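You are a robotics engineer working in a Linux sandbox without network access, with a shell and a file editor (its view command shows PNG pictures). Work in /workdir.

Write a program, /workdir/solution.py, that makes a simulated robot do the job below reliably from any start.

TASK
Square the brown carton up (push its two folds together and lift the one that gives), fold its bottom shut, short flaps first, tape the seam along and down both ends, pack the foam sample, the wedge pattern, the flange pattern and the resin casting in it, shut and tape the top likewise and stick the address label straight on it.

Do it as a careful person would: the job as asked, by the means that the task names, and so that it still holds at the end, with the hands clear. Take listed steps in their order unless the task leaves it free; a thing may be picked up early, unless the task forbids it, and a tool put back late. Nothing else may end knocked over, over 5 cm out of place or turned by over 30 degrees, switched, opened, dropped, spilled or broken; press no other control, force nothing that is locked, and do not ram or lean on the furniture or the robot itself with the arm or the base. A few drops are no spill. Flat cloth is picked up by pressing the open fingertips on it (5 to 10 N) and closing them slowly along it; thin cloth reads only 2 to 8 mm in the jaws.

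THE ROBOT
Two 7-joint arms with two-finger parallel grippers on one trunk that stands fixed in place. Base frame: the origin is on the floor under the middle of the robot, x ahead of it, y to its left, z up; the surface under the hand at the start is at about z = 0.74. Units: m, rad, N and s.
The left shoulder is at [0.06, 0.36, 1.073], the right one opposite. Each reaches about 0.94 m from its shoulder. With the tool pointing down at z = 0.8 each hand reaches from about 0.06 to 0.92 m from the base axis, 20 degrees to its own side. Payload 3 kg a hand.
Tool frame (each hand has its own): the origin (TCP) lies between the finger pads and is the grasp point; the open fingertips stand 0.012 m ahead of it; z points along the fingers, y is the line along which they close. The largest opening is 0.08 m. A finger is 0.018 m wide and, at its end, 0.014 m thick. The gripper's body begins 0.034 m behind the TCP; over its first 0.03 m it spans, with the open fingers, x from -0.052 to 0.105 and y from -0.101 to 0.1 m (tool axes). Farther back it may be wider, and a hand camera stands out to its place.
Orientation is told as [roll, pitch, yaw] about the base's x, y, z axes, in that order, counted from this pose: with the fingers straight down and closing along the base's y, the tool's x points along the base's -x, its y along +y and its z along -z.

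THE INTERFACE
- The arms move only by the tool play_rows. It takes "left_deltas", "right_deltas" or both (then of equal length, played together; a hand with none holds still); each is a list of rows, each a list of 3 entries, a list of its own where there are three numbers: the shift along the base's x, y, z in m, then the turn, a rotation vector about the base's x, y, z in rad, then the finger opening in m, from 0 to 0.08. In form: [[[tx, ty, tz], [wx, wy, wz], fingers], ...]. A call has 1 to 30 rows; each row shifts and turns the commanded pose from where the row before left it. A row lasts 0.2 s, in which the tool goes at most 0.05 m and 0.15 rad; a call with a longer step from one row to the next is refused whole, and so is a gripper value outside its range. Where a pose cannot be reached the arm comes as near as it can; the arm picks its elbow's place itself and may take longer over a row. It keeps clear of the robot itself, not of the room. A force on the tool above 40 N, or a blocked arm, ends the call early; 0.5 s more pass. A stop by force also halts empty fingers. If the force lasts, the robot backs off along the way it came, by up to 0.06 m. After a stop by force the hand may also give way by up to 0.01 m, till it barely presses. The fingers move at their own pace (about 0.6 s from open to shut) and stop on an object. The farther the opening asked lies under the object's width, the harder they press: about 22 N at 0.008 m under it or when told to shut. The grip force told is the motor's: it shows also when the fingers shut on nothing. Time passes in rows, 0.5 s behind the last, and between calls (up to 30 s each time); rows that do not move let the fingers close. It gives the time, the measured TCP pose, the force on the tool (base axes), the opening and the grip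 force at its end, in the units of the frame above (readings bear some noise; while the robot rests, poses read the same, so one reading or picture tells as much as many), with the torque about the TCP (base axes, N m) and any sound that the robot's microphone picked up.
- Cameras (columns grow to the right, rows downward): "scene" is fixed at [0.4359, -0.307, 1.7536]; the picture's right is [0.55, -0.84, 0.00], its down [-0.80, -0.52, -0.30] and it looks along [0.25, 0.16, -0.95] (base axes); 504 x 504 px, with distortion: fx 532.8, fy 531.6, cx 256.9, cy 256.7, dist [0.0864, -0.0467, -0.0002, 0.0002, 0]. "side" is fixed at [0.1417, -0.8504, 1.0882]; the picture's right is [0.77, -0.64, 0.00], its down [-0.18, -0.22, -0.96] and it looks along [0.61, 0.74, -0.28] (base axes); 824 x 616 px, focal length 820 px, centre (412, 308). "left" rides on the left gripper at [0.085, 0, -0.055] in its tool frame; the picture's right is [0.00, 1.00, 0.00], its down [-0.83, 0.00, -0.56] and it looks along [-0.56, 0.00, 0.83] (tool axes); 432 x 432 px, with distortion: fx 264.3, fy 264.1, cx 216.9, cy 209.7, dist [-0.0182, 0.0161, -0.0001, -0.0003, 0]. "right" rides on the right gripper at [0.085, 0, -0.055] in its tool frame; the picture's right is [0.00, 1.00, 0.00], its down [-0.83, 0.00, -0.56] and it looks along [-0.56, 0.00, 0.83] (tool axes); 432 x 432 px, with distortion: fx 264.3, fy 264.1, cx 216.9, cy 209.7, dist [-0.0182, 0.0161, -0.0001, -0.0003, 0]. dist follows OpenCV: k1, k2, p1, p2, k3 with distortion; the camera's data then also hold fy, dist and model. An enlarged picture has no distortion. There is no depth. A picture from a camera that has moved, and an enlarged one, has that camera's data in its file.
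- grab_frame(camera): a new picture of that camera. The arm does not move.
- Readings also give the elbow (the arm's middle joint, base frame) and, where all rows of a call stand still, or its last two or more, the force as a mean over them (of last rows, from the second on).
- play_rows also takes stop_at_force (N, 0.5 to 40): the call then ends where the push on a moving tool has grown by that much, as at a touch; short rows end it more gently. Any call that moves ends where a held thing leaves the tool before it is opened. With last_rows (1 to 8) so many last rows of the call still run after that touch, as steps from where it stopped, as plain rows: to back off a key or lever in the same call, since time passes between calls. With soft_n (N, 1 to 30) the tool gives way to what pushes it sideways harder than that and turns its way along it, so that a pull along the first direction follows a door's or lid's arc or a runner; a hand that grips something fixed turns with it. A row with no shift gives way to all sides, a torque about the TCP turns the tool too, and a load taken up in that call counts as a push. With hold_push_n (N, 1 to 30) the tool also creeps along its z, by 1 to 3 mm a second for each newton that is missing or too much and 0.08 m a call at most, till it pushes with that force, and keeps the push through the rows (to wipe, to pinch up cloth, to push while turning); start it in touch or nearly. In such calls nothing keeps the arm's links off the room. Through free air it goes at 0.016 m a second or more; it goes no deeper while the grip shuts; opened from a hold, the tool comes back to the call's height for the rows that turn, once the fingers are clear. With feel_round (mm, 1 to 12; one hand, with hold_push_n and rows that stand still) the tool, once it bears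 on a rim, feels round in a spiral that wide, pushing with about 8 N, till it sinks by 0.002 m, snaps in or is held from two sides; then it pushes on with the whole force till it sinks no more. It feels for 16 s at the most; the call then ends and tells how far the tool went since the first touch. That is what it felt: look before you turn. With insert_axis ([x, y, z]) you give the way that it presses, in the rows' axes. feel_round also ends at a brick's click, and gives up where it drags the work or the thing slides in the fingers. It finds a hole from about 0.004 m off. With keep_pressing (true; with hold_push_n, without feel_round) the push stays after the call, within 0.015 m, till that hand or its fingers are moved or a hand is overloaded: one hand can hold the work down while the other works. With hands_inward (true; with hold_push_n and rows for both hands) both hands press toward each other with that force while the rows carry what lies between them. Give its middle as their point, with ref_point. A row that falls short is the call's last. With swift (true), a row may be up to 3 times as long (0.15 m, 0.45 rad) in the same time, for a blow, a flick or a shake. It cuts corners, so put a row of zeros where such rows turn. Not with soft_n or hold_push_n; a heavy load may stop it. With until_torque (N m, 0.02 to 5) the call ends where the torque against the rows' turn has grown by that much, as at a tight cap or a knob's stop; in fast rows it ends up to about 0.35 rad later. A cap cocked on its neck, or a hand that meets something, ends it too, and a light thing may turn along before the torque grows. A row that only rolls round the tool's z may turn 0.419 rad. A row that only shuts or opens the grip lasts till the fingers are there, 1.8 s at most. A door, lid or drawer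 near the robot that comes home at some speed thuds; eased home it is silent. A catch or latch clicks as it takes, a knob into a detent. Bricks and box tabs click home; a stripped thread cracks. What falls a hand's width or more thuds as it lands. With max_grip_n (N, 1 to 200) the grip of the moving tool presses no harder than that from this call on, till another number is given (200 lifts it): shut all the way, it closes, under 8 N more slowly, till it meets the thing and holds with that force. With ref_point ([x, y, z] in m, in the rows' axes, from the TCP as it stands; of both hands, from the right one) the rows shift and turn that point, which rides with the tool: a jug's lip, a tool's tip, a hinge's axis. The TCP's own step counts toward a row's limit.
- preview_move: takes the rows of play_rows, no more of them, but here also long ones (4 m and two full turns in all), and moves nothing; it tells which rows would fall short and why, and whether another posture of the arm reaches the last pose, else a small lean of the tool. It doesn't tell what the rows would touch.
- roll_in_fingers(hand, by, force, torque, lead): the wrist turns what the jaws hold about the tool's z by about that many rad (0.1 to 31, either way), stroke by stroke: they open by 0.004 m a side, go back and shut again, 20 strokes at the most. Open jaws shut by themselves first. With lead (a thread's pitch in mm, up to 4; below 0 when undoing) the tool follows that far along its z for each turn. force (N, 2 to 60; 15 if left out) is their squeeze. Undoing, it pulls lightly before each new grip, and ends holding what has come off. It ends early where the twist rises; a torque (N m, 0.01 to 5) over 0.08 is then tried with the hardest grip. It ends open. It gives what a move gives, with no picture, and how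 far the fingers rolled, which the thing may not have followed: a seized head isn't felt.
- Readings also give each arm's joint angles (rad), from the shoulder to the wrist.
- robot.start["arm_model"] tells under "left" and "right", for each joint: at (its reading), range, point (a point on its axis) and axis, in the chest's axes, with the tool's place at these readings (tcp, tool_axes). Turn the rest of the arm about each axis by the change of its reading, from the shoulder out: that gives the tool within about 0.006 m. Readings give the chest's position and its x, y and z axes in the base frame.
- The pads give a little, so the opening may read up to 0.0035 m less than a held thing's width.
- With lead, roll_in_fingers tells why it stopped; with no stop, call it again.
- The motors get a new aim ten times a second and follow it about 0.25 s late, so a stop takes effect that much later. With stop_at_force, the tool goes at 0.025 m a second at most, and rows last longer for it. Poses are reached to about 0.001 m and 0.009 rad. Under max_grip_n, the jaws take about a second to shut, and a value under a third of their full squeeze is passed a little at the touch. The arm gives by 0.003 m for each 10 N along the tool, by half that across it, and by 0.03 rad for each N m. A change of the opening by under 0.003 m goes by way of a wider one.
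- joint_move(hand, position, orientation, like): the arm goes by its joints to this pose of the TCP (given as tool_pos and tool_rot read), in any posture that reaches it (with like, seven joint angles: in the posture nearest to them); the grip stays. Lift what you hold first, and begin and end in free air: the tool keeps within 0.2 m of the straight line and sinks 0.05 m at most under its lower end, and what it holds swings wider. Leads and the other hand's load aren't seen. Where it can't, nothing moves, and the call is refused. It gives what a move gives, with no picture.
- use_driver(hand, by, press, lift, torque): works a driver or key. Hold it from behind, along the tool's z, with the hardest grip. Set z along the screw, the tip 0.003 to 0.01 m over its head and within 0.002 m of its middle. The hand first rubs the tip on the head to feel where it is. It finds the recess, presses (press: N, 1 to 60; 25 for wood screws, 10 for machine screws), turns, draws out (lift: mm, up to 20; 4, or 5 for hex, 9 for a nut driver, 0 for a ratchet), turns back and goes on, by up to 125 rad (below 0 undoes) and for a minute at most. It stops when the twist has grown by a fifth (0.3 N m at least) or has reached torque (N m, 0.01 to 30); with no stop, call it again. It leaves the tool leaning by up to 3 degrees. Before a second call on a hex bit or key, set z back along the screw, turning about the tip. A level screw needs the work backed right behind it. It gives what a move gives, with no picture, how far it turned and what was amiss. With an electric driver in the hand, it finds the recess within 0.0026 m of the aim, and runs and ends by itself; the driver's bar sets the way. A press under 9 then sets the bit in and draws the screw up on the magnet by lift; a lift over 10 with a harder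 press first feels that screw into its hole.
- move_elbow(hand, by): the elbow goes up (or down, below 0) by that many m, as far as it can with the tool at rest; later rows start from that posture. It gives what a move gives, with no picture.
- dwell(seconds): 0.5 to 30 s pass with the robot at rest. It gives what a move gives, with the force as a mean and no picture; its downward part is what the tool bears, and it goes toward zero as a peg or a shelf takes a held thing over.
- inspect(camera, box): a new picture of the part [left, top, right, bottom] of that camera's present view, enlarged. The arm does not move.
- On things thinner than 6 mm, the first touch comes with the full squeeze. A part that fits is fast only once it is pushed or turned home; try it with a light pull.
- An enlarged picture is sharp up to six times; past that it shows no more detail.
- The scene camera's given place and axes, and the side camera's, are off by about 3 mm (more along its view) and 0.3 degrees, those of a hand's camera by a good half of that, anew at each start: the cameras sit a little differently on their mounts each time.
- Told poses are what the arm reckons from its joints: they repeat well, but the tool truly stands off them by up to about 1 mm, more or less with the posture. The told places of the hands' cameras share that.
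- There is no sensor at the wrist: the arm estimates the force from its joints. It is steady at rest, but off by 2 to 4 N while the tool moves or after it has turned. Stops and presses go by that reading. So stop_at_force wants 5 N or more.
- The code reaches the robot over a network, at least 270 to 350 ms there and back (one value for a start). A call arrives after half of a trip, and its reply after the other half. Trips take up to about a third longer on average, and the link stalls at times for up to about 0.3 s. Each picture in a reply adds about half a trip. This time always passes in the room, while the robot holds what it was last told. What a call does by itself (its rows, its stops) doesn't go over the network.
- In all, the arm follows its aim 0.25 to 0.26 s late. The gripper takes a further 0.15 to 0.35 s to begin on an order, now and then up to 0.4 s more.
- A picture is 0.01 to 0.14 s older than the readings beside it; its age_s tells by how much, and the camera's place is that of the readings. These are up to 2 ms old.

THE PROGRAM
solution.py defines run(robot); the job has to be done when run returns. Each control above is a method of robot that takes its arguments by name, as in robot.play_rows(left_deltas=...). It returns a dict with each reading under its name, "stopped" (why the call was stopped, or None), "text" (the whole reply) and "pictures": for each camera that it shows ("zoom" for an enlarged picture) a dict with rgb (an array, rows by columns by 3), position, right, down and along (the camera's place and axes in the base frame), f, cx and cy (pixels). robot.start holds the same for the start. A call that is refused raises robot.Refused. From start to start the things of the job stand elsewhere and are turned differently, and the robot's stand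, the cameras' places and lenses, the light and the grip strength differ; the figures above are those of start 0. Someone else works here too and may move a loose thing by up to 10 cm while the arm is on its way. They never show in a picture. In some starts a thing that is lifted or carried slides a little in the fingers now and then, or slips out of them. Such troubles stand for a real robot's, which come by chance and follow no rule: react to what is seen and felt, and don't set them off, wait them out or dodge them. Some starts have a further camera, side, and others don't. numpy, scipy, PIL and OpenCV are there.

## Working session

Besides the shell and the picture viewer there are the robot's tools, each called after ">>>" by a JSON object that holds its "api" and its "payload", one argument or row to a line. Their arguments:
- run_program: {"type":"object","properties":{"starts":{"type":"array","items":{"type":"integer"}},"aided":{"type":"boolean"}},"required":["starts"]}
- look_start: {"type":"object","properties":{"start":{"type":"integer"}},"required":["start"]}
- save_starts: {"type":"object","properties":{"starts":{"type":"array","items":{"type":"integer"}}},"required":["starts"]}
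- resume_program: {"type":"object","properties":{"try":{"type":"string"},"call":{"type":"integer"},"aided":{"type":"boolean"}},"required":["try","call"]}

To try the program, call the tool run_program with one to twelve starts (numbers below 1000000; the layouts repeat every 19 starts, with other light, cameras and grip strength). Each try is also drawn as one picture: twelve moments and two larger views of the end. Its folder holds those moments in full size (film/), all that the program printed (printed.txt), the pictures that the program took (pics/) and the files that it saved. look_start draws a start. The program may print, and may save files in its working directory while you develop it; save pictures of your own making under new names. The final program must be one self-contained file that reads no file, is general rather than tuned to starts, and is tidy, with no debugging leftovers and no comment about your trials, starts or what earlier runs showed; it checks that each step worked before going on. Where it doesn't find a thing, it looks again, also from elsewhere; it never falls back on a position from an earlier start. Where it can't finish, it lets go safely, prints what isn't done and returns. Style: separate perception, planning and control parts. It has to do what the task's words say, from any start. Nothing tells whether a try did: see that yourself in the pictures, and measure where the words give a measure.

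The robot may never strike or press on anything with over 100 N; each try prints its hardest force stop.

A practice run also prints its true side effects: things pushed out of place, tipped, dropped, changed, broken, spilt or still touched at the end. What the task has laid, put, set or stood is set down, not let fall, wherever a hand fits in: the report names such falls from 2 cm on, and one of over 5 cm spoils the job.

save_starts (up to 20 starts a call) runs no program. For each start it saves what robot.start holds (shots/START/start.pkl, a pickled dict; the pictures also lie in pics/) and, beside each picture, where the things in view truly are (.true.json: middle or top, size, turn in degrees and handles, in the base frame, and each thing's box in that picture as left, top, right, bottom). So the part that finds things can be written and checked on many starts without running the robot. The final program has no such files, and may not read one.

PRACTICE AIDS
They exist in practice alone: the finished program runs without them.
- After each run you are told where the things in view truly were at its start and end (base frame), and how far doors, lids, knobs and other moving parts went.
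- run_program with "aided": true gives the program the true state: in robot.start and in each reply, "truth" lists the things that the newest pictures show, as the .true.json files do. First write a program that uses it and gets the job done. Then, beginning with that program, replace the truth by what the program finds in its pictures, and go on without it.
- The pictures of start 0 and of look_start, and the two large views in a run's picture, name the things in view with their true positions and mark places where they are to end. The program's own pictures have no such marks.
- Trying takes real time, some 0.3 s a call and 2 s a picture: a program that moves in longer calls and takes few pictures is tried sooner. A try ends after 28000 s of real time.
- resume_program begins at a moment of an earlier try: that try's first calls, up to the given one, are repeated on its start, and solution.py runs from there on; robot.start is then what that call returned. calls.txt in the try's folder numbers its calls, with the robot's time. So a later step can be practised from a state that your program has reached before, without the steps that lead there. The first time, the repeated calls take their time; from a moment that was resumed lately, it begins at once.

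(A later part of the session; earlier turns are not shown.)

>>> {"api": "run_program", "payload": {
  "starts": [2,5,6,9,13,14,17,18],
  "aided": true
}}

```text
start 2: the program ran to its end; ended at 425 s after 184 calls; force stops 0; side effects: tape gun on the floor; picture: runs/047_start2/film.png
truly, at the start (base frame, m): brown carton middle [0.575, -0.267, 0.742], turned -74.0 degrees; foam sample middle [0.578, -0.088, 0.755], turned 130.0 degrees; brown carton inside top [0.534, -0.279, 0.823], turned -74.0 degrees; wedge pattern middle [0.528, 0.148, 0.753], turned -8.0 degrees; flange pattern middle [0.616, 0.056, 0.755], turned 151.0 degrees; resin casting middle [0.466, -0.011, 0.757], turned 108.0 degrees; address label middle [0.729, -0.019, 0.815], turned -61.0 degrees; brown carton left bottom flap middle [0.485, -0.261, 0.748], turned to 0.0 degrees (shut 90.0, open 0.0); brown carton front bottom flap middle [0.489, -0.291, 0.742], turned to 0.0 degrees (shut 90.0, open 0.0); brown carton left wall middle [0.566, -0.238, 0.748], turned to 2.0 degrees (shut 90.0, open 0.0); brown carton back bottom flap middle [0.532, -0.445, 0.751], turned to 0.0 degrees (shut 90.0, open 0.0); brown carton back wall middle [0.618, -0.421, 0.751], turned to 178.0 degrees (shut 90.0, open 0.0); brown carton right bottom flap middle [0.544, -0.473, 0.745], turned to -0.0 degrees (shut 90.0, open 0.0); brown carton left top flap middle [0.648, -0.215, 0.748], turned to 0.0 degrees (shut 90.0, open 0.0); brown carton right wall middle [0.626, -0.45, 0.745], turned to 2.0 degrees (shut 90.0, open 0.0); brown carton front top flap middle [0.66, -0.243, 0.742], turned to 0.0 degrees (shut 90.0, open 0.0)
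truly, at the end (base frame, m): brown carton middle [0.489, -0.11, 0.869], turned -106.0 degrees; foam sample middle [0.74, 0.16, 0.755], turned 90.0 degrees; brown carton inside top [0.567, -0.133, 0.911], turned -106.0 degrees; wedge pattern middle [0.528, 0.148, 0.753], turned -8.0 degrees; flange pattern middle [0.64, 0.1, 0.755], turned 155.0 degrees; resin casting middle [0.458, 0.239, 0.757], turned 46.0 degrees; address label middle [0.729, -0.019, 0.815], turned -61.0 degrees; brown carton left bottom flap middle [0.586, -0.066, 0.915], turned to 87.6 degrees (shut 90.0, open 0.0); brown carton front bottom flap middle [0.515, -0.118, 0.947], turned to 41.7 degrees (shut 90.0, open 0.0); brown carton back bottom flap middle [0.619, -0.151, 0.948], turned to 41.3 degrees (shut 90.0, open 0.0); brown carton right bottom flap middle [0.548, -0.203, 0.915], turned to 87.5 degrees (shut 90.0, open 0.0); brown carton left wall middle [0.598, -0.027, 0.869], turned to 88.8 degrees (shut 90.0, open 0.0); brown carton right wall middle [0.536, -0.242, 0.869], turned to 88.8 degrees (shut 90.0, open 0.0)
truly, parts that move: brown carton left bottom flap turns from 90 (shut) to 0 (open) degrees: 0 at the start, 0 to 114.5 on the way, 87.6 at the end; brown carton front bottom flap turns from 90 (shut) to 0 (open) degrees: 0 at the start, 0 to 45.9 on the way, 41.7 at the end; brown carton left wall turns from 90 (shut) to 0 (open) degrees: 2 at the start, 2 to 89.8 on the way, 88.8 at the end; brown carton back bottom flap turns from 90 (shut) to 0 (open) degrees: 0 at the start, 0 to 41.3 on the way, 41.3 at the end; brown carton back wall turns from 90 (shut) to 0 (open) degrees: 178 at the start, 90.2 to 178 on the way, 91.2 at the end; brown carton right bottom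 flap turns from 90 (shut) to 0 (open) degrees: -0 at the start, -0.1 to 119.7 on the way, 87.5 at the end; brown carton left top flap turns from 90 (shut) to 0 (open) degrees: 0 at the start, 0 to 0.4 on the way, 0.3 at the end; brown carton right wall turns from 90 (shut) to 0 (open) degrees: 2 at the start, 2 to 89.8 on the way, 88.8 at the end
Could not tape the bottom: can't see the tape gun
Could not tape the bottom: can't see the tape gun
Could not tape the bottom: can't see the tape gun
Could not tape the bottom: can't see the tape gun
Not done: tape the bottom; turn the carton upright; open the top wide; pack the foam sample; pack the wedge pattern; pack the flange pattern; pack the resin casting; fold the top shut; tape the top; stick the label on; press the label down and check it

start 5: the program ran to its end; ended at 416 s after 184 calls; force stops 0; side effects: none; picture: runs/047_start5/film.png
truly, at the start (base frame, m): brown carton middle [0.485, -0.348, 0.742], turned -88.0 degrees; foam sample middle [0.446, -0.087, 0.755], turned 122.0 degrees; brown carton inside top [0.443, -0.35, 0.823], turned -88.0 degrees; wedge pattern middle [0.425, 0.083, 0.753], turned 77.0 degrees; flange pattern middle [0.553, 0.13, 0.755], turned -100.0 degrees; resin casting middle [0.587, -0.048, 0.757], turned 71.0 degrees; address label middle [0.675, 0.038, 0.815], turned -87.0 degrees; brown carton left wall middle [0.484, -0.318, 0.748], turned to 2.0 degrees (shut 90.0, open 0.0); brown carton left top flap middle [0.569, -0.315, 0.748], turned to 0.0 degrees (shut 90.0, open 0.0); brown carton front top flap middle [0.574, -0.345, 0.742], turned to 0.0 degrees (shut 90.0, open 0.0); brown carton back wall middle [0.491, -0.508, 0.751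], turned to 178.0 degrees (shut 90.0, open 0.0); brown carton left bottom flap middle [0.399, -0.321, 0.748], turned to 0.0 degrees (shut 90.0, open 0.0); brown carton front bottom flap middle [0.397, -0.352, 0.742], turned to 0.0 degrees (shut 90.0, open 0.0); brown carton back top flap middle [0.58, -0.505, 0.751], turned to 0.0 degrees (shut 90.0, open 0.0); brown carton back bottom flap middle [0.403, -0.511, 0.751], turned to 0.0 degrees (shut 90.0, open 0.0); brown carton right wall middle [0.493, -0.538, 0.745], turned to 2.0 degrees (shut 90.0, open 0.0)
truly, at the end (base frame, m): brown carton middle [0.486, -0.103, 0.869], turned -107.0 degrees; foam sample middle [0.441, 0.2, 0.755], turned 180.0 degrees; brown carton inside top [0.564, -0.127, 0.911], turned -107.0 degrees; wedge pattern middle [0.4, 0.081, 0.753], turned 90.0 degrees; flange pattern middle [0.553, 0.13, 0.755], turned -100.0 degrees; resin casting middle [0.66, 0.18, 0.757], turned 90.0 degrees; address label middle [0.675, 0.038, 0.815], turned -87.0 degrees; brown carton left bottom flap middle [0.585, -0.06, 0.915], turned to 87.3 degrees (shut 90.0, open 0.0); brown carton front bottom flap middle [0.512, -0.111, 0.948], turned to 41.3 degrees (shut 90.0, open 0.0); brown carton back bottom flap middle [0.616, -0.146, 0.948], turned to 40.7 degrees (shut 90.0, open 0.0); brown carton left wall middle [0.598, -0.022, 0.869], turned to 89.0 degrees (shut 90.0, open 0.0); brown carton right bottom flap middle [0.543, -0.197, 0.915], turned to 87.3 degrees (shut 90.0, open 0.0); brown carton right wall middle [0.531, -0.235, 0.869], turned to 89.0 degrees (shut 90.0, open 0.0)
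truly, parts that move: brown carton left wall turns from 90 (shut) to 0 (open) degrees: 2 at the start, 2 to 90 on the way, 89 at the end; brown carton left top flap turns from 90 (shut) to 0 (open) degrees: 0 at the start, 0 to 0 on the way, 0 at the end; brown carton front top flap turns from 90 (shut) to 0 (open) degrees: 0 at the start, 0 to 1.3 on the way, 1.3 at the end; brown carton back wall turns from 90 (shut) to 0 (open) degrees: 178 at the start, 90 to 178 on the way, 91 at the end; brown carton left bottom flap turns from 90 (shut) to 0 (open) degrees: 0 at the start, 0 to 121.6 on the way, 87.3 at the end; brown carton front bottom flap turns from 90 (shut) to 0 (open) degrees: 0 at the start, -0.3 to 45.6 on the way, 41.3 at the end; brown carton back top flap turns from 90 (shut) to 0 (open) degrees: 0 at the start, 0 to 1.4 on the way, 1.4 at the end; brown carton back bottom flap turns from 90 (shut) to 0 (open) degrees: 0 at the start, -0.3 to 40.7 on the way, 40.7 at the end
Could not tape the bottom: stopped in row 21 (right hand): the held thing left the tool; the commanded pose is now the measured one
Could not tape the bottom: can't see the tape gun
Could not tape the bottom: can't see the tape gun
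Could not tape the bottom: can't see the tape gun
Not done: tape the bottom; turn the carton upright; open the top wide; pack the foam sample; pack the wedge pattern; pack the flange pattern; pack the resin casting; fold the top shut; tape the top; stick the label on; press the label down and check it

start 6: the program ran to its end; ended at 852 s after 303 calls; force stops 0; side effects: none; picture: runs/047_start6/film.png
truly, at the start (base frame, m): brown carton middle [0.549, -0.25, 0.742], turned -64.0 degrees; foam sample middle [0.522, 0.171, 0.755], turned 31.0 degrees; brown carton inside top [0.511, -0.269, 0.823], turned -64.0 degrees; wedge pattern middle [0.499, 0.021, 0.753], turned 85.0 degrees; flange pattern middle [0.459, -0.069, 0.755], turned -179.0 degrees; resin casting middle [0.405, 0.018, 0.757], turned -61.0 degrees; address label middle [0.739, -0.031, 0.815], turned -112.0 degrees; brown carton left bottom flap middle [0.459, -0.261, 0.748], turned to 0.0 degrees (shut 90.0, open 0.0); brown carton front bottom flap middle [0.469, -0.29, 0.742], turned to 0.0 degrees (shut 90.0, open 0.0); brown carton left wall middle [0.535, -0.223, 0.748], turned to 2.0 degrees (shut 90.0, open 0.0); brown carton back bottom flap middle [0.54, -0.433, 0.751], turned to 0.0 degrees (shut 90.0, open 0.0); brown carton right bottom flap middle [0.557, -0.458, 0.745], turned to -0.0 degrees (shut 90.0, open 0.0); brown carton back wall middle [0.62, -0.393, 0.751], turned to 178.0 degrees (shut 90.0, open 0.0); brown carton left top flap middle [0.611, -0.185, 0.748], turned to 0.0 degrees (shut 90.0, open 0.0); brown carton right wall middle [0.633, -0.42, 0.745], turned to 2.0 degrees (shut 90.0, open 0.0); brown carton front top flap middle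 [0.628, -0.211, 0.742], turned to 0.0 degrees (shut 90.0, open 0.0)
truly, at the end (base frame, m): brown carton middle [0.642, -0.19, 0.79], turned -100.0 degrees; foam sample middle [0.568, -0.096, 0.762], turned -13.0 degrees; brown carton inside top [0.562, -0.175, 0.748], turned -100.0 degrees; wedge pattern middle [0.543, -0.246, 0.76], turned 23.0 degrees; flange pattern middle [0.538, -0.206, 0.762], turned 141.0 degrees; resin casting middle [0.55, -0.151, 0.763], turned 170.0 degrees; address label middle [0.524, -0.147, 0.84], turned 171.0 degrees; brown carton left top flap middle [0.575, -0.106, 0.834], turned to 89.9 degrees (shut 90.0, open 0.0); brown carton right top flap middle [0.549, -0.246, 0.834], turned to 89.9 degrees (shut 90.0, open 0.0); brown carton back top flap middle [0.521, -0.169, 0.838], turned to 90.2 degrees (shut 90.0, open 0.0); brown carton right wall middle [0.542, -0.286, 0.79], turned to 89.3 degrees (shut 90.0, open 0.0); brown carton left wall middle [0.582, -0.066, 0.79], turned to 89.3 degrees (shut 90.0, open 0.0); brown carton front top flap middle [0.602, -0.183, 0.838], turned to 90.2 degrees (shut 90.0, open 0.0); brown carton back wall middle [0.481, -0.162, 0.79], turned to 90.7 degrees (shut 90.0, open 0.0); brown carton left bottom flap middle [0.575, -0.106, 0.745], turned to 89.7 degrees (shut 90.0, open 0.0); brown carton right bottom flap middle [0.549, -0.246, 0.745], turned to 89.7 degrees (shut 90.0, open 0.0)
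truly, parts that move: brown carton left bottom flap turns from 90 (shut) to 0 (open) degrees: 0 at the start, 0 to 116.4 on the way, 89.7 at the end; brown carton front bottom flap turns from 90 (shut) to 0 (open) degrees: 0 at the start, -1.5 to 90.3 on the way, 90 at the end; brown carton left wall turns from 90 (shut) to 0 (open) degrees: 2 at the start, 2 to 90.4 on the way, 89.3 at the end; brown carton back bottom flap turns from 90 (shut) to 0 (open) degrees: 0 at the start, -1.5 to 90.3 on the way, 90 at the end; brown carton right bottom flap turns from 90 (shut) to 0 (open) degrees: -0 at the start, -0 to 118.5 on the way, 89.7 at the end; brown carton back wall turns from 90 (shut) to 0 (open) degrees: 178 at the start, 89.6 to 178 on the way, 90.7 at the end; brown carton left top flap turns from 90 (shut) to 0 (open) degrees: 0 at the start, -0.7 to 108.1 on the way, 89.9 at the end; brown carton right wall turns from 90 (shut) to 0 (open) degrees: 2 at the start, 2 to 90.4 on the way, 89.3 at the end
Could not make room for the carton: stopped in row 9 (left hand): the held thing left the tool; the commanded pose is now the measured one
All done.

start 9: the program ran to its end; ended at 681 s after 267 calls; force stops 1, the hardest at 40 N; side effects: none; picture: runs/047_start9/film.png
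truly, at the start (base frame, m): brown carton middle [0.62, -0.256, 0.742], turned -110.0 degrees; foam sample middle [0.598, 0.046, 0.755], turned -85.0 degrees; brown carton inside top [0.58, -0.242, 0.823], turned -110.0 degrees; wedge pattern middle [0.682, 0.179, 0.753], turned 58.0 degrees; flange pattern middle [0.506, 0.059, 0.755], turned 170.0 degrees; resin casting middle [0.402, 0.1, 0.757], turned 73.0 degrees; address label middle [0.705, 0.04, 0.815], turned -90.0 degrees; label feeder middle [0.731, 0.04, 0.777], turned -90.0 degrees; brown carton front bottom flap middle [0.536, -0.226, 0.742], turned to 0.0 degrees (shut 90.0, open 0.0); brown carton left bottom flap middle [0.55, -0.199, 0.748], turned to 0.0 degrees (shut 90.0, open 0.0); brown carton back bottom flap middle [0.482, -0.376, 0.751], turned to 0.0 degrees (shut 90.0, open 0.0); brown carton right bottom flap middle [0.476, -0.406, 0.745], turned to -0.0 degrees (shut 90.0, open 0.0); brown carton left wall middle [0.63, -0.228, 0.748], turned to 2.0 degrees (shut 90.0, open 0.0); brown carton back wall middle [0.566, -0.406, 0.751], turned to 178.0 degrees (shut 90.0, open 0.0); brown carton left top flap middle [0.71, -0.256, 0.748], turned to 0.0 degrees (shut 90.0, open 0.0); brown carton front top flap middle [0.704, -0.286, 0.742], turned to 0.0 degrees (shut 90.0, open 0.0)
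truly, at the end (base frame, m): brown carton middle [0.649, -0.145, 0.79], turned -108.0 degrees; foam sample middle [0.632, 0.05, 0.755], turned -84.0 degrees; brown carton inside top [0.572, -0.12, 0.748], turned -108.0 degrees; wedge pattern middle [0.65, 0.22, 0.753], turned 45.0 degrees; flange pattern middle [0.508, 0.139, 0.755], turned -146.0 degrees; resin casting middle [0.402, 0.1, 0.757], turned 73.0 degrees; address label middle [0.705, 0.04, 0.815], turned -90.0 degrees; brown carton right top flap middle [0.537, -0.227, 0.875], turned to -0.0 degrees (shut 90.0, open 0.0)
truly, parts that move: brown carton front bottom flap turns from 90 (shut) to 0 (open) degrees: 0 at the start, 0 to 90.3 on the way, 90.2 at the end; brown carton left bottom flap turns from 90 (shut) to 0 (open) degrees: 0 at the start, 0 to 121.1 on the way, 89.9 at the end; brown carton back bottom flap turns from 90 (shut) to 0 (open) degrees: 0 at the start, 0 to 90.3 on the way, 90.1 at the end; brown carton right bottom flap turns from 90 (shut) to 0 (open) degrees: -0 at the start, -0 to 114.6 on the way, 89.9 at the end; brown carton left wall turns from 90 (shut) to 0 (open) degrees: 2 at the start, 2 to 89.9 on the way, 89 at the end; brown carton back wall turns from 90 (shut) to 0 (open) degrees: 178 at the start, 90.1 to 178 on the way, 91 at the end; brown carton left top flap turns from 90 (shut) to 0 (open) degrees: 0 at the start, 0 to 0 on the way, -0 at the end; brown carton front top flap turns from 90 (shut) to 0 (open) degrees: 0 at the start, -29.3 to 1.6 on the way, -21.9 at the end
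Could not make room for the carton: stopped in row 5 (left hand): the held thing left the tool; the commanded pose is now the measured one
Could not make room for the carton: stopped in row 7 (left hand): the force on the tool passed its limit at 40 N (the readings are from after the stop); the commanded pose is now the measured one
Could not tape the bottom: the carton has been moved
Could not tape the bottom: stopped in row 1 (right hand): the held thing left the tool; the commanded pose is now the measured one
Could not pack the foam sample: there was no room to take it
Could not pack the foam sample: there was no room to take it
Could not pack the foam sample: there was no room to take it
Could not pack the foam sample: there was no room to take it
Not done: pack the foam sample; pack the wedge pattern; pack the flange pattern; pack the resin casting; fold the top shut; tape the top; stick the label on; press the label down and check it

start 13: the program ran to its end; ended at 819 s after 309 calls; force stops 0; side effects: none; picture: runs/047_start13/film.png
truly, at the start (base frame, m): brown carton middle [0.688, -0.291, 0.742], turned -70.0 degrees; foam sample middle [0.554, -0.09, 0.755], turned 134.0 degrees; brown carton inside top [0.648, -0.305, 0.823], turned -70.0 degrees; wedge pattern middle [0.642, 0.123, 0.753], turned -179.0 degrees; flange pattern middle [0.468, 0.024, 0.755], turned -71.0 degrees; resin casting middle [0.572, 0.027, 0.757], turned 155.0 degrees; address label middle [0.763, -0.005, 0.815], turned -127.0 degrees; brown carton front bottom flap middle [0.604, -0.321, 0.742], turned to 0.0 degrees (shut 90.0, open 0.0); brown carton back bottom flap middle [0.659, -0.471, 0.751], turned to 0.0 degrees (shut 90.0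, open 0.0); brown carton left bottom flap middle [0.598, -0.291, 0.748], turned to 0.0 degrees (shut 90.0, open 0.0); brown carton right bottom flap middle [0.673, -0.498, 0.745], turned to -0.0 degrees (shut 90.0, open 0.0); brown carton back wall middle [0.742, -0.441, 0.751], turned to 178.0 degrees (shut 90.0, open 0.0); brown carton left wall middle [0.678, -0.262, 0.748], turned to 2.0 degrees (shut 90.0, open 0.0); brown carton right wall middle [0.753, -0.47, 0.745], turned to 2.0 degrees (shut 90.0, open 0.0); brown carton left top flap middle [0.758, -0.234, 0.748], turned to 0.0 degrees (shut 90.0, open 0.0); brown carton front top flap middle [0.772, -0.261, 0.742], turned to 0.0 degrees (shut 90.0, open 0.0)
truly, at the end (base frame, m): brown carton middle [0.652, -0.149, 0.79], turned -107.0 degrees; address label middle [0.763, -0.005, 0.815], turned -127.0 degrees; brown carton left top flap middle [0.594, -0.059, 0.834], turned to 90.0 degrees (shut 90.0, open 0.0); brown carton left wall middle [0.605, -0.019, 0.79], turned to 89.0 degrees (shut 90.0, open 0.0); brown carton front top flap middle [0.613, -0.137, 0.838], turned to 90.3 degrees (shut 90.0, open 0.0); brown carton back top flap middle [0.534, -0.116, 0.838], turned to 90.2 degrees (shut 90.0, open 0.0); label feeder middle [0.783, -0.02, 0.777], turned -127.0 degrees; brown carton right top flap middle [0.552, -0.195, 0.834], turned to 90.0 degrees (shut 90.0, open 0.0); brown carton back wall middle [0.495, -0.104, 0.79], turned to 91.0 degrees (shut 90.0, open 0.0); brown carton front bottom flap middle [0.613, -0.137, 0.742], turned to 90.0 degrees (shut 90.0, open 0.0); brown carton back bottom flap middle [0.534, -0.116, 0.742], turned to 90.0 degrees (shut 90.0, open 0.0); brown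 carton right wall middle [0.541, -0.234, 0.79], turned to 89.0 degrees (shut 90.0, open 0.0)
truly, parts that move: brown carton front bottom flap turns from 90 (shut) to 0 (open) degrees: 0 at the start, 0 to 90.3 on the way, 90 at the end; brown carton back bottom flap turns from 90 (shut) to 0 (open) degrees: 0 at the start, -0.2 to 90.3 on the way, 90 at the end; brown carton left bottom flap turns from 90 (shut) to 0 (open) degrees: 0 at the start, 0 to 115.9 on the way, 89.7 at the end; brown carton right bottom flap turns from 90 (shut) to 0 (open) degrees: -0 at the start, -0 to 119.6 on the way, 89.7 at the end; brown carton back wall turns from 90 (shut) to 0 (open) degrees: 178 at the start, 90 to 178 on the way, 91 at the end; brown carton left wall turns from 90 (shut) to 0 (open) degrees: 2 at the start, 2 to 90 on the way, 89 at the end; brown carton right wall turns from 90 (shut) to 0 (open) degrees: 2 at the start, 2 to 90 on the way, 89 at the end; brown carton left top flap turns from 90 (shut) to 0 (open) degrees: 0 at the start, -0.6 to 112.7 on the way, 90 at the end
Could not stick the label on: a pose is out of reach
Could not stick the label on: a pose is out of reach
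Could not stick the label on: a pose is out of reach
Could not stick the label on: a pose is out of reach
Not done: stick the label on; press the label down and check it

start 14: the program ran to its end; ended at 271 s after 116 calls; force stops 0; side effects: none; picture: runs/047_start14/film.png
truly, at the start (base frame, m): brown carton middle [0.7, -0.22, 0.742], turned -90.0 degrees; foam sample middle [0.7, 0.036, 0.755], turned -180.0 degrees; brown carton inside top [0.658, -0.22, 0.823], turned -90.0 degrees; wedge pattern middle [0.571, -0.074, 0.753], turned -175.0 degrees; flange pattern middle [0.815, -0.07, 0.755], turned -59.0 degrees; resin casting middle [0.661, 0.17, 0.757], turned 141.0 degrees; address label middle [0.855, 0.04, 0.815], turned -90.0 degrees; brown carton back bottom flap middle [0.611, -0.38, 0.751], turned to 0.0 degrees (shut 90.0, open 0.0); brown carton right bottom flap middle [0.615, -0.41, 0.745], turned to -0.0 degrees (shut 90.0, open 0.0); brown carton back wall middle [0.7, -0.38, 0.751], turned to 178.0 degrees (shut 90.0, open 0.0); brown carton front bottom flap middle [0.611, -0.22, 0.742], turned to 0.0 degrees (shut 90.0, open 0.0); brown carton left bottom flap middle [0.615, -0.19, 0.748], turned to 0.0 degrees (shut 90.0, open 0.0); brown carton right wall middle [0.7, -0.41, 0.745], turned to 2.0 degrees (shut 90.0, open 0.0); brown carton left wall middle [0.7, -0.19, 0.748], turned to 2.0 degrees (shut 90.0, open 0.0); brown carton back top flap middle [0.789, -0.38, 0.751], turned to 0.0 degrees (shut 90.0, open 0.0); brown carton right top flap middle [0.785, -0.41, 0.745], turned to -0.0 degrees (shut 90.0, open 0.0)
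truly, at the end (base frame, m): brown carton middle [0.7, -0.22, 0.742], turned -90.0 degrees; foam sample middle [0.782, 0.199, 0.755], turned 90.0 degrees; brown carton inside top [0.658, -0.22, 0.823], turned -90.0 degrees; wedge pattern middle [0.571, -0.074, 0.753], turned -175.0 degrees; flange pattern middle [0.815, -0.068, 0.755], turned -66.0 degrees; resin casting middle [0.661, 0.17, 0.757], turned 141.0 degrees; address label middle [0.855, 0.04, 0.815], turned -90.0 degrees; label feeder middle [0.881, 0.04, 0.777], turned -90.0 degrees; brown carton left top flap middle [0.785, -0.19, 0.748], turned to 0.0 degrees (shut 90.0, open 0.0); brown carton front top flap middle [0.789, -0.22, 0.742], turned to 0.0 degrees (shut 90.0, open 0.0); brown carton left wall middle [0.7, -0.19, 0.748], turned to 2.0 degrees (shut 90.0, open 0.0); brown carton left bottom flap middle [0.615, -0.19, 0.748], turned to 0.0 degrees (shut 90.0, open 0.0); brown carton front bottom flap middle [0.611, -0.22, 0.742], turned to 0.0 degrees (shut 90.0, open 0.0); brown carton back top flap middle [0.789, -0.38, 0.751], turned to 0.0 degrees (shut 90.0, open 0.0); brown carton back wall middle [0.7, -0.38, 0.751], turned to 178.0 degrees (shut 90.0, open 0.0); leaflet middle [1.089, -0.32, 0.873], turned -90.0 degrees
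truly, parts that move: brown carton back bottom flap turns from 90 (shut) to 0 (open) degrees: 0 at the start, 0 to 0 on the way, 0 at the end; brown carton right bottom flap turns from 90 (shut) to 0 (open) degrees: -0 at the start, -0 to -0 on the way, -0 at the end; brown carton back wall turns from 90 (shut) to 0 (open) degrees: 178 at the start, 178 to 178 on the way, 178 at the end; brown carton front bottom flap turns from 90 (shut) to 0 (open) degrees: 0 at the start, 0 to 0 on the way, 0 at the end; brown carton left bottom flap turns from 90 (shut) to 0 (open) degrees: 0 at the start, 0 to 0 on the way, 0 at the end; brown carton right wall turns from 90 (shut) to 0 (open) degrees: 2 at the start, 2 to 2 on the way, 2 at the end; brown carton left wall turns from 90 (shut) to 0 (open) degrees: 2 at the start, 2 to 2 on the way, 2 at the end; brown carton back top flap turns from 90 (shut) to 0 (open) degrees: 0 at the start, 0 to 0 on the way, 0 at the end
Could not make room for the carton: can't get hold of the flange pattern
Could not make room for the carton: can't get hold of the flange pattern
Could not make room for the carton: can't get hold of the flange pattern
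Could not make room for the carton: a pose is out of reach
Not done: make room for the carton; square the carton up; stand the carton bottom up; fold the bottom shut; tape the bottom; turn the carton upright; open the top wide; pack the foam sample; pack the wedge pattern; pack the flange pattern; pack the resin casting; fold the top shut; tape the top; stick the label on; press the label down and check it

start 17: the program ran to its end; ended at 638 s after 266 calls; force stops 0; side effects: sample casting on the floor; sample casting was dropped, not set down; picture: runs/047_start17/film.png
truly, at the start (base frame, m): foam sample middle [0.487, 0.183, 0.755], turned -133.0 degrees; brown carton inside top [0.471, -0.219, 0.823], turned -76.0 degrees; wedge pattern middle [0.456, 0.023, 0.753], turned 113.0 degrees; flange pattern middle [0.648, 0.163, 0.755], turned -16.0 degrees; resin casting middle [0.538, -0.013, 0.757], turned -109.0 degrees; address label middle [0.723, 0.022, 0.815], turned -74.0 degrees; brown carton back wall middle [0.55, -0.364, 0.751], turned to 178.0 degrees (shut 90.0, open 0.0); brown carton back top flap middle [0.637, -0.343, 0.751], turned to 0.0 degrees (shut 90.0, open 0.0); brown carton left wall middle [0.505, -0.18, 0.748], turned to 2.0 degrees (shut 90.0, open 0.0); brown carton front top flap middle [0.599, -0.188, 0.742], turned to 0.0 degrees (shut 90.0, open 0.0); label feeder middle [0.748, 0.029, 0.777], turned -74.0 degrees; brown carton left top flap middle [0.588, -0.16, 0.748], turned to 0.0 degrees (shut 90.0, open 0.0); brown carton right wall middle [0.557, -0.394, 0.745], turned to 2.0 degrees (shut 90.0, open 0.0); brown carton right top flap middle [0.64, -0.374, 0.745], turned to -0.0 degrees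 (shut 90.0, open 0.0); brown carton back bottom flap middle [0.464, -0.386, 0.751], turned to 0.0 degrees (shut 90.0, open 0.0); brown carton front bottom flap middle [0.426, -0.23, 0.742], turned to 0.0 degrees (shut 90.0, open 0.0)
truly, at the end (base frame, m): brown carton middle [0.654, -0.159, 0.79], turned -107.0 degrees; foam sample middle [0.585, -0.053, 0.762], turned 163.0 degrees; brown carton inside top [0.576, -0.135, 0.748], turned -107.0 degrees; wedge pattern middle [0.548, -0.201, 0.76], turned 11.0 degrees; flange pattern middle [0.547, -0.157, 0.762], turned -4.0 degrees; address label middle [0.723, 0.022, 0.815], turned -74.0 degrees; brown carton left top flap middle [0.608, -0.029, 0.875], turned to 0.0 degrees (shut 90.0, open 0.0); brown carton right top flap middle [0.543, -0.244, 0.875], turned to -0.0 degrees (shut 90.0, open 0.0)
truly, parts that move: brown carton back wall turns from 90 (shut) to 0 (open) degrees: 178 at the start, 90 to 178 on the way, 91.3 at the end; brown carton back top flap turns from 90 (shut) to 0 (open) degrees: 0 at the start, -51.1 to 1.8 on the way, -30.6 at the end; brown carton left wall turns from 90 (shut) to 0 (open) degrees: 2 at the start, 2 to 90 on the way, 88.7 at the end; brown carton front top flap turns from 90 (shut) to 0 (open) degrees: 0 at the start, -35.2 to 1.5 on the way, -22.1 at the end; brown carton left top flap turns from 90 (shut) to 0 (open) degrees: 0 at the start, 0 to 0 on the way, 0 at the end; brown carton right wall turns from 90 (shut) to 0 (open) degrees: 2 at the start, 2 to 90 on the way, 88.7 at the end; brown carton right top flap turns from 90 (shut) to 0 (open) degrees: -0 at the start, -0 to -0 on the way, -0 at the end; brown carton back bottom flap turns from 90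 (shut) to 0 (open) degrees: 0 at the start, -0.4 to 90.3 on the way, 90.1 at the end
Could not pack the resin casting: can't see the resin casting
Could not pack the resin casting: can't see the resin casting
Could not pack the resin casting: can't see the resin casting
Could not pack the resin casting: can't see the resin casting
Not done: pack the resin casting; fold the top shut; tape the top; stick the label on; press the label down and check it

start 18: the program ran to its end; ended at 825 s after 307 calls; force stops 1, the hardest at 40 N; side effects: none; picture: runs/047_start18/film.png
truly, at the start (base frame, m): brown carton middle [0.723, -0.175, 0.742], turned -87.0 degrees; foam sample middle [0.493, 0.202, 0.755], turned -91.0 degrees; brown carton inside top [0.681, -0.178, 0.823], turned -87.0 degrees; wedge pattern middle [0.601, 0.227, 0.753], turned 100.0 degrees; flange pattern middle [0.715, 0.042, 0.755], turned -83.0 degrees; resin casting middle [0.721, 0.294, 0.757], turned -107.0 degrees; address label middle [0.805, 0.14, 0.815], turned -90.0 degrees; brown carton left bottom flap middle [0.637, -0.15, 0.748], turned to 0.0 degrees (shut 90.0, open 0.0); brown carton front bottom flap middle [0.634, -0.181, 0.742], turned to 0.0 degrees (shut 90.0, open 0.0); brown carton back bottom flap middle [0.644, -0.34, 0.751], turned to 0.0 degrees (shut 90.0, open 0.0); brown carton right bottom flap middle [0.65, -0.37, 0.745], turned to -0.0 degrees (shut 90.0, open 0.0); brown carton left wall middle [0.721, -0.145, 0.748], turned to 2.0 degrees (shut 90.0, open 0.0); brown carton back wall middle [0.733, -0.335, 0.751], turned to 178.0 degrees (shut 90.0, open 0.0); label feeder middle [0.831, 0.14, 0.777], turned -90.0 degrees
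truly, at the end (base frame, m): brown carton middle [0.663, -0.153, 0.79], turned -107.0 degrees; foam sample middle [0.594, -0.048, 0.762], turned 163.0 degrees; brown carton inside top [0.584, -0.129, 0.748], turned -107.0 degrees; wedge pattern middle [0.554, -0.196, 0.76], turned 7.0 degrees; flange pattern middle [0.557, -0.15, 0.762], turned -38.0 degrees; resin casting middle [0.571, -0.103, 0.763], turned 164.0 degrees; address label middle [0.553, -0.091, 0.84], turned 164.0 degrees; brown carton right top flap middle [0.563, -0.198, 0.834], turned to 89.9 degrees (shut 90.0, open 0.0); brown carton left top flap middle [0.605, -0.062, 0.834], turned to 89.9 degrees (shut 90.0, open 0.0); brown carton back top flap middle [0.544, -0.12, 0.838], turned to 90.2 degrees (shut 90.0, open 0.0); brown carton right wall middle [0.552, -0.237, 0.79], turned to 88.9 degrees (shut 90.0, open 0.0); brown carton left wall middle [0.616, -0.023, 0.79], turned to 88.9 degrees (shut 90.0, open 0.0); brown carton front top flap middle [0.624, -0.141, 0.838], turned to 90.2 degrees (shut 90.0, open 0.0); brown carton back wall middle [0.505, -0.108, 0.79], turned to 91.1 degrees (shut 90.0, open 0.0); brown carton right bottom flap middle [0.563, -0.198, 0.745], turned to 89.7 degrees (shut 90.0, open 0.0); brown carton left bottom flap middle [0.605, -0.062, 0.745], turned to 89.7 degrees (shut 90.0, open 0.0)
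truly, parts that move: brown carton left bottom flap turns from 90 (shut) to 0 (open) degrees: 0 at the start, 0 to 115.3 on the way, 89.7 at the end; brown carton front bottom flap turns from 90 (shut) to 0 (open) degrees: 0 at the start, 0 to 90.3 on the way, 90 at the end; brown carton back bottom flap turns from 90 (shut) to 0 (open) degrees: 0 at the start, 0 to 90.3 on the way, 90 at the end; brown carton right bottom flap turns from 90 (shut) to 0 (open) degrees: -0 at the start, -0 to 119 on the way, 89.7 at the end; brown carton left wall turns from 90 (shut) to 0 (open) degrees: 2 at the start, 2 to 90.8 on the way, 88.9 at the end; brown carton back wall turns from 90 (shut) to 0 (open) degrees: 178 at the start, 89.2 to 178 on the way, 91.1 at the end; brown carton right wall turns from 90 (shut) to 0 (open) degrees: 2 at the start, 2 to 90.8 on the way, 88.9 at the end; brown carton left top flap turns from 90 (shut) to 0 (open) degrees: 0 at the start, -0.8 to 114.9 on the way, 89.9 at the end
All done.
```

```bash
cd /workdir; for s in 2 9; do echo == $s; sed -n '/STEP 5/,$p' runs/047_start$s/log.txt | grep -vE "back_off|see_carton/travel" | cut -c1-175 | head -30; done
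```

```text
== 2
[81 234] STEP 5 tape the bottom
[84 237] SEE tape/taped/see_shut_carton 565,-134,-106.2 stage 1 [] score 0.92 d-2.3,0.5,-0.2 h129 a89 [88. 88. 42. 41.] cpu0.1
[84 237] TAPE_COVER [0. 0. 0.] cpu0.0
[85 241]   tape/ready_gun/see_gun/travel 14  r589,-673,969 F0,0,-2 w80 q-0.4,0.3,-0.1,1.9,0.1,0.9,-0.9
[86 241] FIND_GUN 564,-682,18.9 d0.3,1.0,-0.1 side 1 1.95 cpu0.2
[86 241] PLAN_GUN_SHIFT 564,-682,38.9 cpu1.0
[87 251]   tape 30  r564,-681,814 F1,2,-4 w45 q-0.5,0.5,-0.0,2.0,0.0,0.6,-1.3
[88 253]   tape 4  r564,-681,934 F-1,-1,-1 w45 q-0.5,0.3,-0.0,2.0,0.0,0.8,-1.3
[89 254]   tape/ready_gun/see_gun/travel 2  r587,-663,969 F-1,-1,-1 w80 q-0.5,0.3,-0.0,2.0,0.0,0.9,-1.2
[90 254] FIND_GUN 563,-682,38.5 d-0.4,1.4,-0.5 side 1 1.91 cpu0.2
[90 254] PLAN_GUN_FLIP 523,-430,-30.0 cpu0.6
[91 263]   tape 27  r578,-670,921 F-2,1,-5 w22 q-0.5,0.3,-0.0,2.0,0.0,0.8,-1.2
[93 267]   tape 15  r728,-550,1030 F-1,-3,-6 w22 q-0.3,0.5,0.0,1.5,-0.0,1.2,-0.9
[95 274]   tape 30  r733,-553,1033 F-2,1,-10 w22 q-0.6,0.5,0.3,1.5,-0.2,1.2,-2.8
[96 276]   tape 3  r694,-530,1028 F-3,2,-8 w22 q-0.6,0.4,0.4,1.7,-0.1,1.1,-2.8
[98 280]   tape 15  r532,-436,910 F-6,3,-3 w22 q-0.6,0.1,0.4,2.5,-0.0,0.6,-2.8
[100 286]   tape 22  r488,-411,969 F-5,2,-3 w50 q-0.5,-0.2,0.4,2.6,0.1,0.8,-2.8  thud
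[101 286] FLIPPED {'name': 'red tape gun', 'centre': [0.433, -0.401, 0.823], 'size': [0.307, 0.125, 0.058], 'yaw': 151.0, 'tilt': 40, 'foot_top_z': [0.703, 0.943], 'handles': 
[102 292]   tape/take_gun/ready_gun/see_gun/travel 23  r547,-446,969 F2,-2,1 w80 q-0.8,-0.0,0.6,2.4,0.0,0.8,0.3
[103 292] FIND_GUN None - None cpu0.1
[104 295]   tape/take_gun/ready_gun/see_gun/travel 8  r516,-560,1186 F2,-1,0 w80 q-0.9,-0.0,0.5,1.8,-0.1,1.7,-0.4
[105 295] FIND_GUN None - None cpu1.0
[106 299]   tape/take_gun/ready_gun/see_gun/look_over_table/travel 10  l462,120,1168 F0,2,1 w80 q0.5,-0.1,-0.0,1.9,0.1,1.6,0.5 r463,-440,1168 F2,-1,-1 w80 q-0.8,-0.4,0.6,2.1,0
[109 302]   tape/take_gun/ready_gun/see_gun/look_over_table/travel 6  l664,119,1167 F0,2,1 w80 q0.4,0.6,-0.2,1.0,0.2,1.9,0.3 r664,-440,1167 F0,-2,0 w80 q-0.6,0.5,0.7,1.3,-0.3,
[111 302] FIND_GUN None - None cpu2.4
[111 302] TROUBLE can't see the tape gun
[123 322] SEE tape/taped/see_shut_carton 565,-134,-106.3 stage 1 [] score 0.91 d-2.5,0.3,-0.3 h129 a89 [88. 88. 42. 41.] cpu0.1
[123 322] TAPE_COVER [0. 0. 0.] cpu0.0
[124 327]   tape/take_gun/ready_gun/see_gun/travel 10  r547,-444,970 F1,-1,-0 w80 q-1.1,-0.0,1.0,2.4,0.0,0.8,0.3
[125 329] JM tape/take_gun/ready_gun/see_gun/travel/reposture right 548,-444,969 [-0.3 -0.   0.2  2.4  0.   0.8  0.4] None
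== 9
[99 257] STEP 5 tape the bottom
[102 260] SEE tape/taped/see_shut_carton 562,-132,-108.3 stage 1 [] score 0.83 d-2.3,-0.4,-0.3 h129 a89 [88. 88. 42. 41.] cpu0.1
[102 260] TAPE_COVER [0. 0. 0.] cpu0.0
[103 265]   tape/ready_gun/see_gun/travel 14  r534,-684,970 F-2,-1,3 w80 q-0.4,0.2,-0.2,2.1,0.0,0.9,-0.8
[104 265] FIND_GUN 506,-690,10.2 d1.0,-1.4,0.2 side 1 1.82 cpu0.2
[104 265] PLAN_GUN_SHIFT 506,-690,30.2 cpu1.0
[105 274]   tape 30  r506,-690,814 F-2,-1,-0 w45 q-0.6,0.5,-0.0,2.2,0.0,0.5,-1.2
[106 276]   tape 4  r506,-690,933 F-0,-0,-0 w45 q-0.6,0.2,-0.1,2.2,0.0,0.7,-1.2
[107 278]   tape/ready_gun/see_gun/travel 2  r530,-676,968 F-2,-1,0 w80 q-0.6,0.2,-0.0,2.1,0.0,0.8,-1.1
[108 278] FIND_GUN 507,-692,30.4 d1.7,-0.6,0.4 side 1 1.86 cpu0.2
[108 278] PLAN_GUN_FLIP 473,-430,-30.0 cpu0.6
[109 286]   tape 27  r524,-681,921 F-2,-1,-5 w22 q-0.5,0.2,-0.1,2.2,0.0,0.7,-1.1
[111 291]   tape 15  r690,-584,1030 F-3,-1,-3 w22 q-0.4,0.4,0.0,1.6,-0.0,1.1,-0.9
[113 298]   tape 30  r683,-552,1032 F-2,-2,-5 w22 q-0.6,0.4,0.3,1.7,-0.1,1.1,-2.8
[114 300]   tape 3  r644,-529,1029 F-1,-3,-5 w22 q-0.6,0.2,0.4,1.9,-0.1,1.0,-2.8
[116 304]   tape 15  r482,-435,910 F-4,-2,-3 w22 q-0.6,-0.1,0.4,2.6,0.0,0.6,-2.8
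[118 310]   tape 22  r439,-410,968 F-2,-1,-5 w50 q-0.6,-0.4,0.4,2.7,0.2,0.8,-2.9
[119 310] FLIPPED {'name': 'red tape gun', 'centre': [0.312, -0.376, 0.913], 'size': [0.307, 0.125, 0.058], 'yaw': 158.0, 'tilt': 71, 'foot_top_z': [0.791, 1.035], 'handles': 
[120 316] MOVED tape/take_gun/ready_gun/see_gun/travel 565,-133,-108.0 -> 572,-133,-105.0
[120 316]   tape/take_gun/ready_gun/see_gun/travel 23  r497,-444,968 F-3,-0,1 w80 q-1.2,-0.3,1.0,2.5,0.3,0.8,0.1  thud
[121 319] JM tape/take_gun/ready_gun/see_gun/travel/reposture right 498,-444,969 [-0.3 -0.2  0.1  2.5  0.   0.8  0.3] None
[122 319] FIND_GUN 529,-420,118.4 d0.3,-2.4,-0.6 side 1 1.09 cpu0.2
[123 324]   tape/take_gun/ready_gun/see_gun/travel 19  r516,-396,969 F-2,-3,-1 w80 q-0.0,-0.1,-0.1,2.5,-0.0,0.8,-2.1
[124 324] FIND_GUN 530,-417,119.5 d1.1,0.9,0.5 side 1 1.89 cpu0.2
[125 327]   tape/take_gun 4  r511,-384,848 F-2,-2,-1 w80 q0.0,0.2,-0.1,2.6,0.0,0.4,-2.2
[127 331]   tape/take_gun 12  r501,-367,770 F-1,-2,1 w22 q0.0,0.4,-0.0,2.6,0.0,0.2,-2.1
[128 331] HANDLE_SEEN 2.5 3,-2 true slip -0.2 handle at 58,-0,1 cpu0.0
[129 334]   tape/take_gun 7  r502,-366,869 F-2,-2,-5 w22 q0.0,0.1,-0.0,2.6,0.0,0.5,-2.1
[130 341] MOVED tape/lay_tape 572,-133,-105.0 -> 659,-168,-66.0
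[130 341]   tape/lay_tape 30  r496,-389,1070 F-3,-1,-2 w22 q0.1,-0.4,0.1,2.8,-1.9,1.0,-0.5
```

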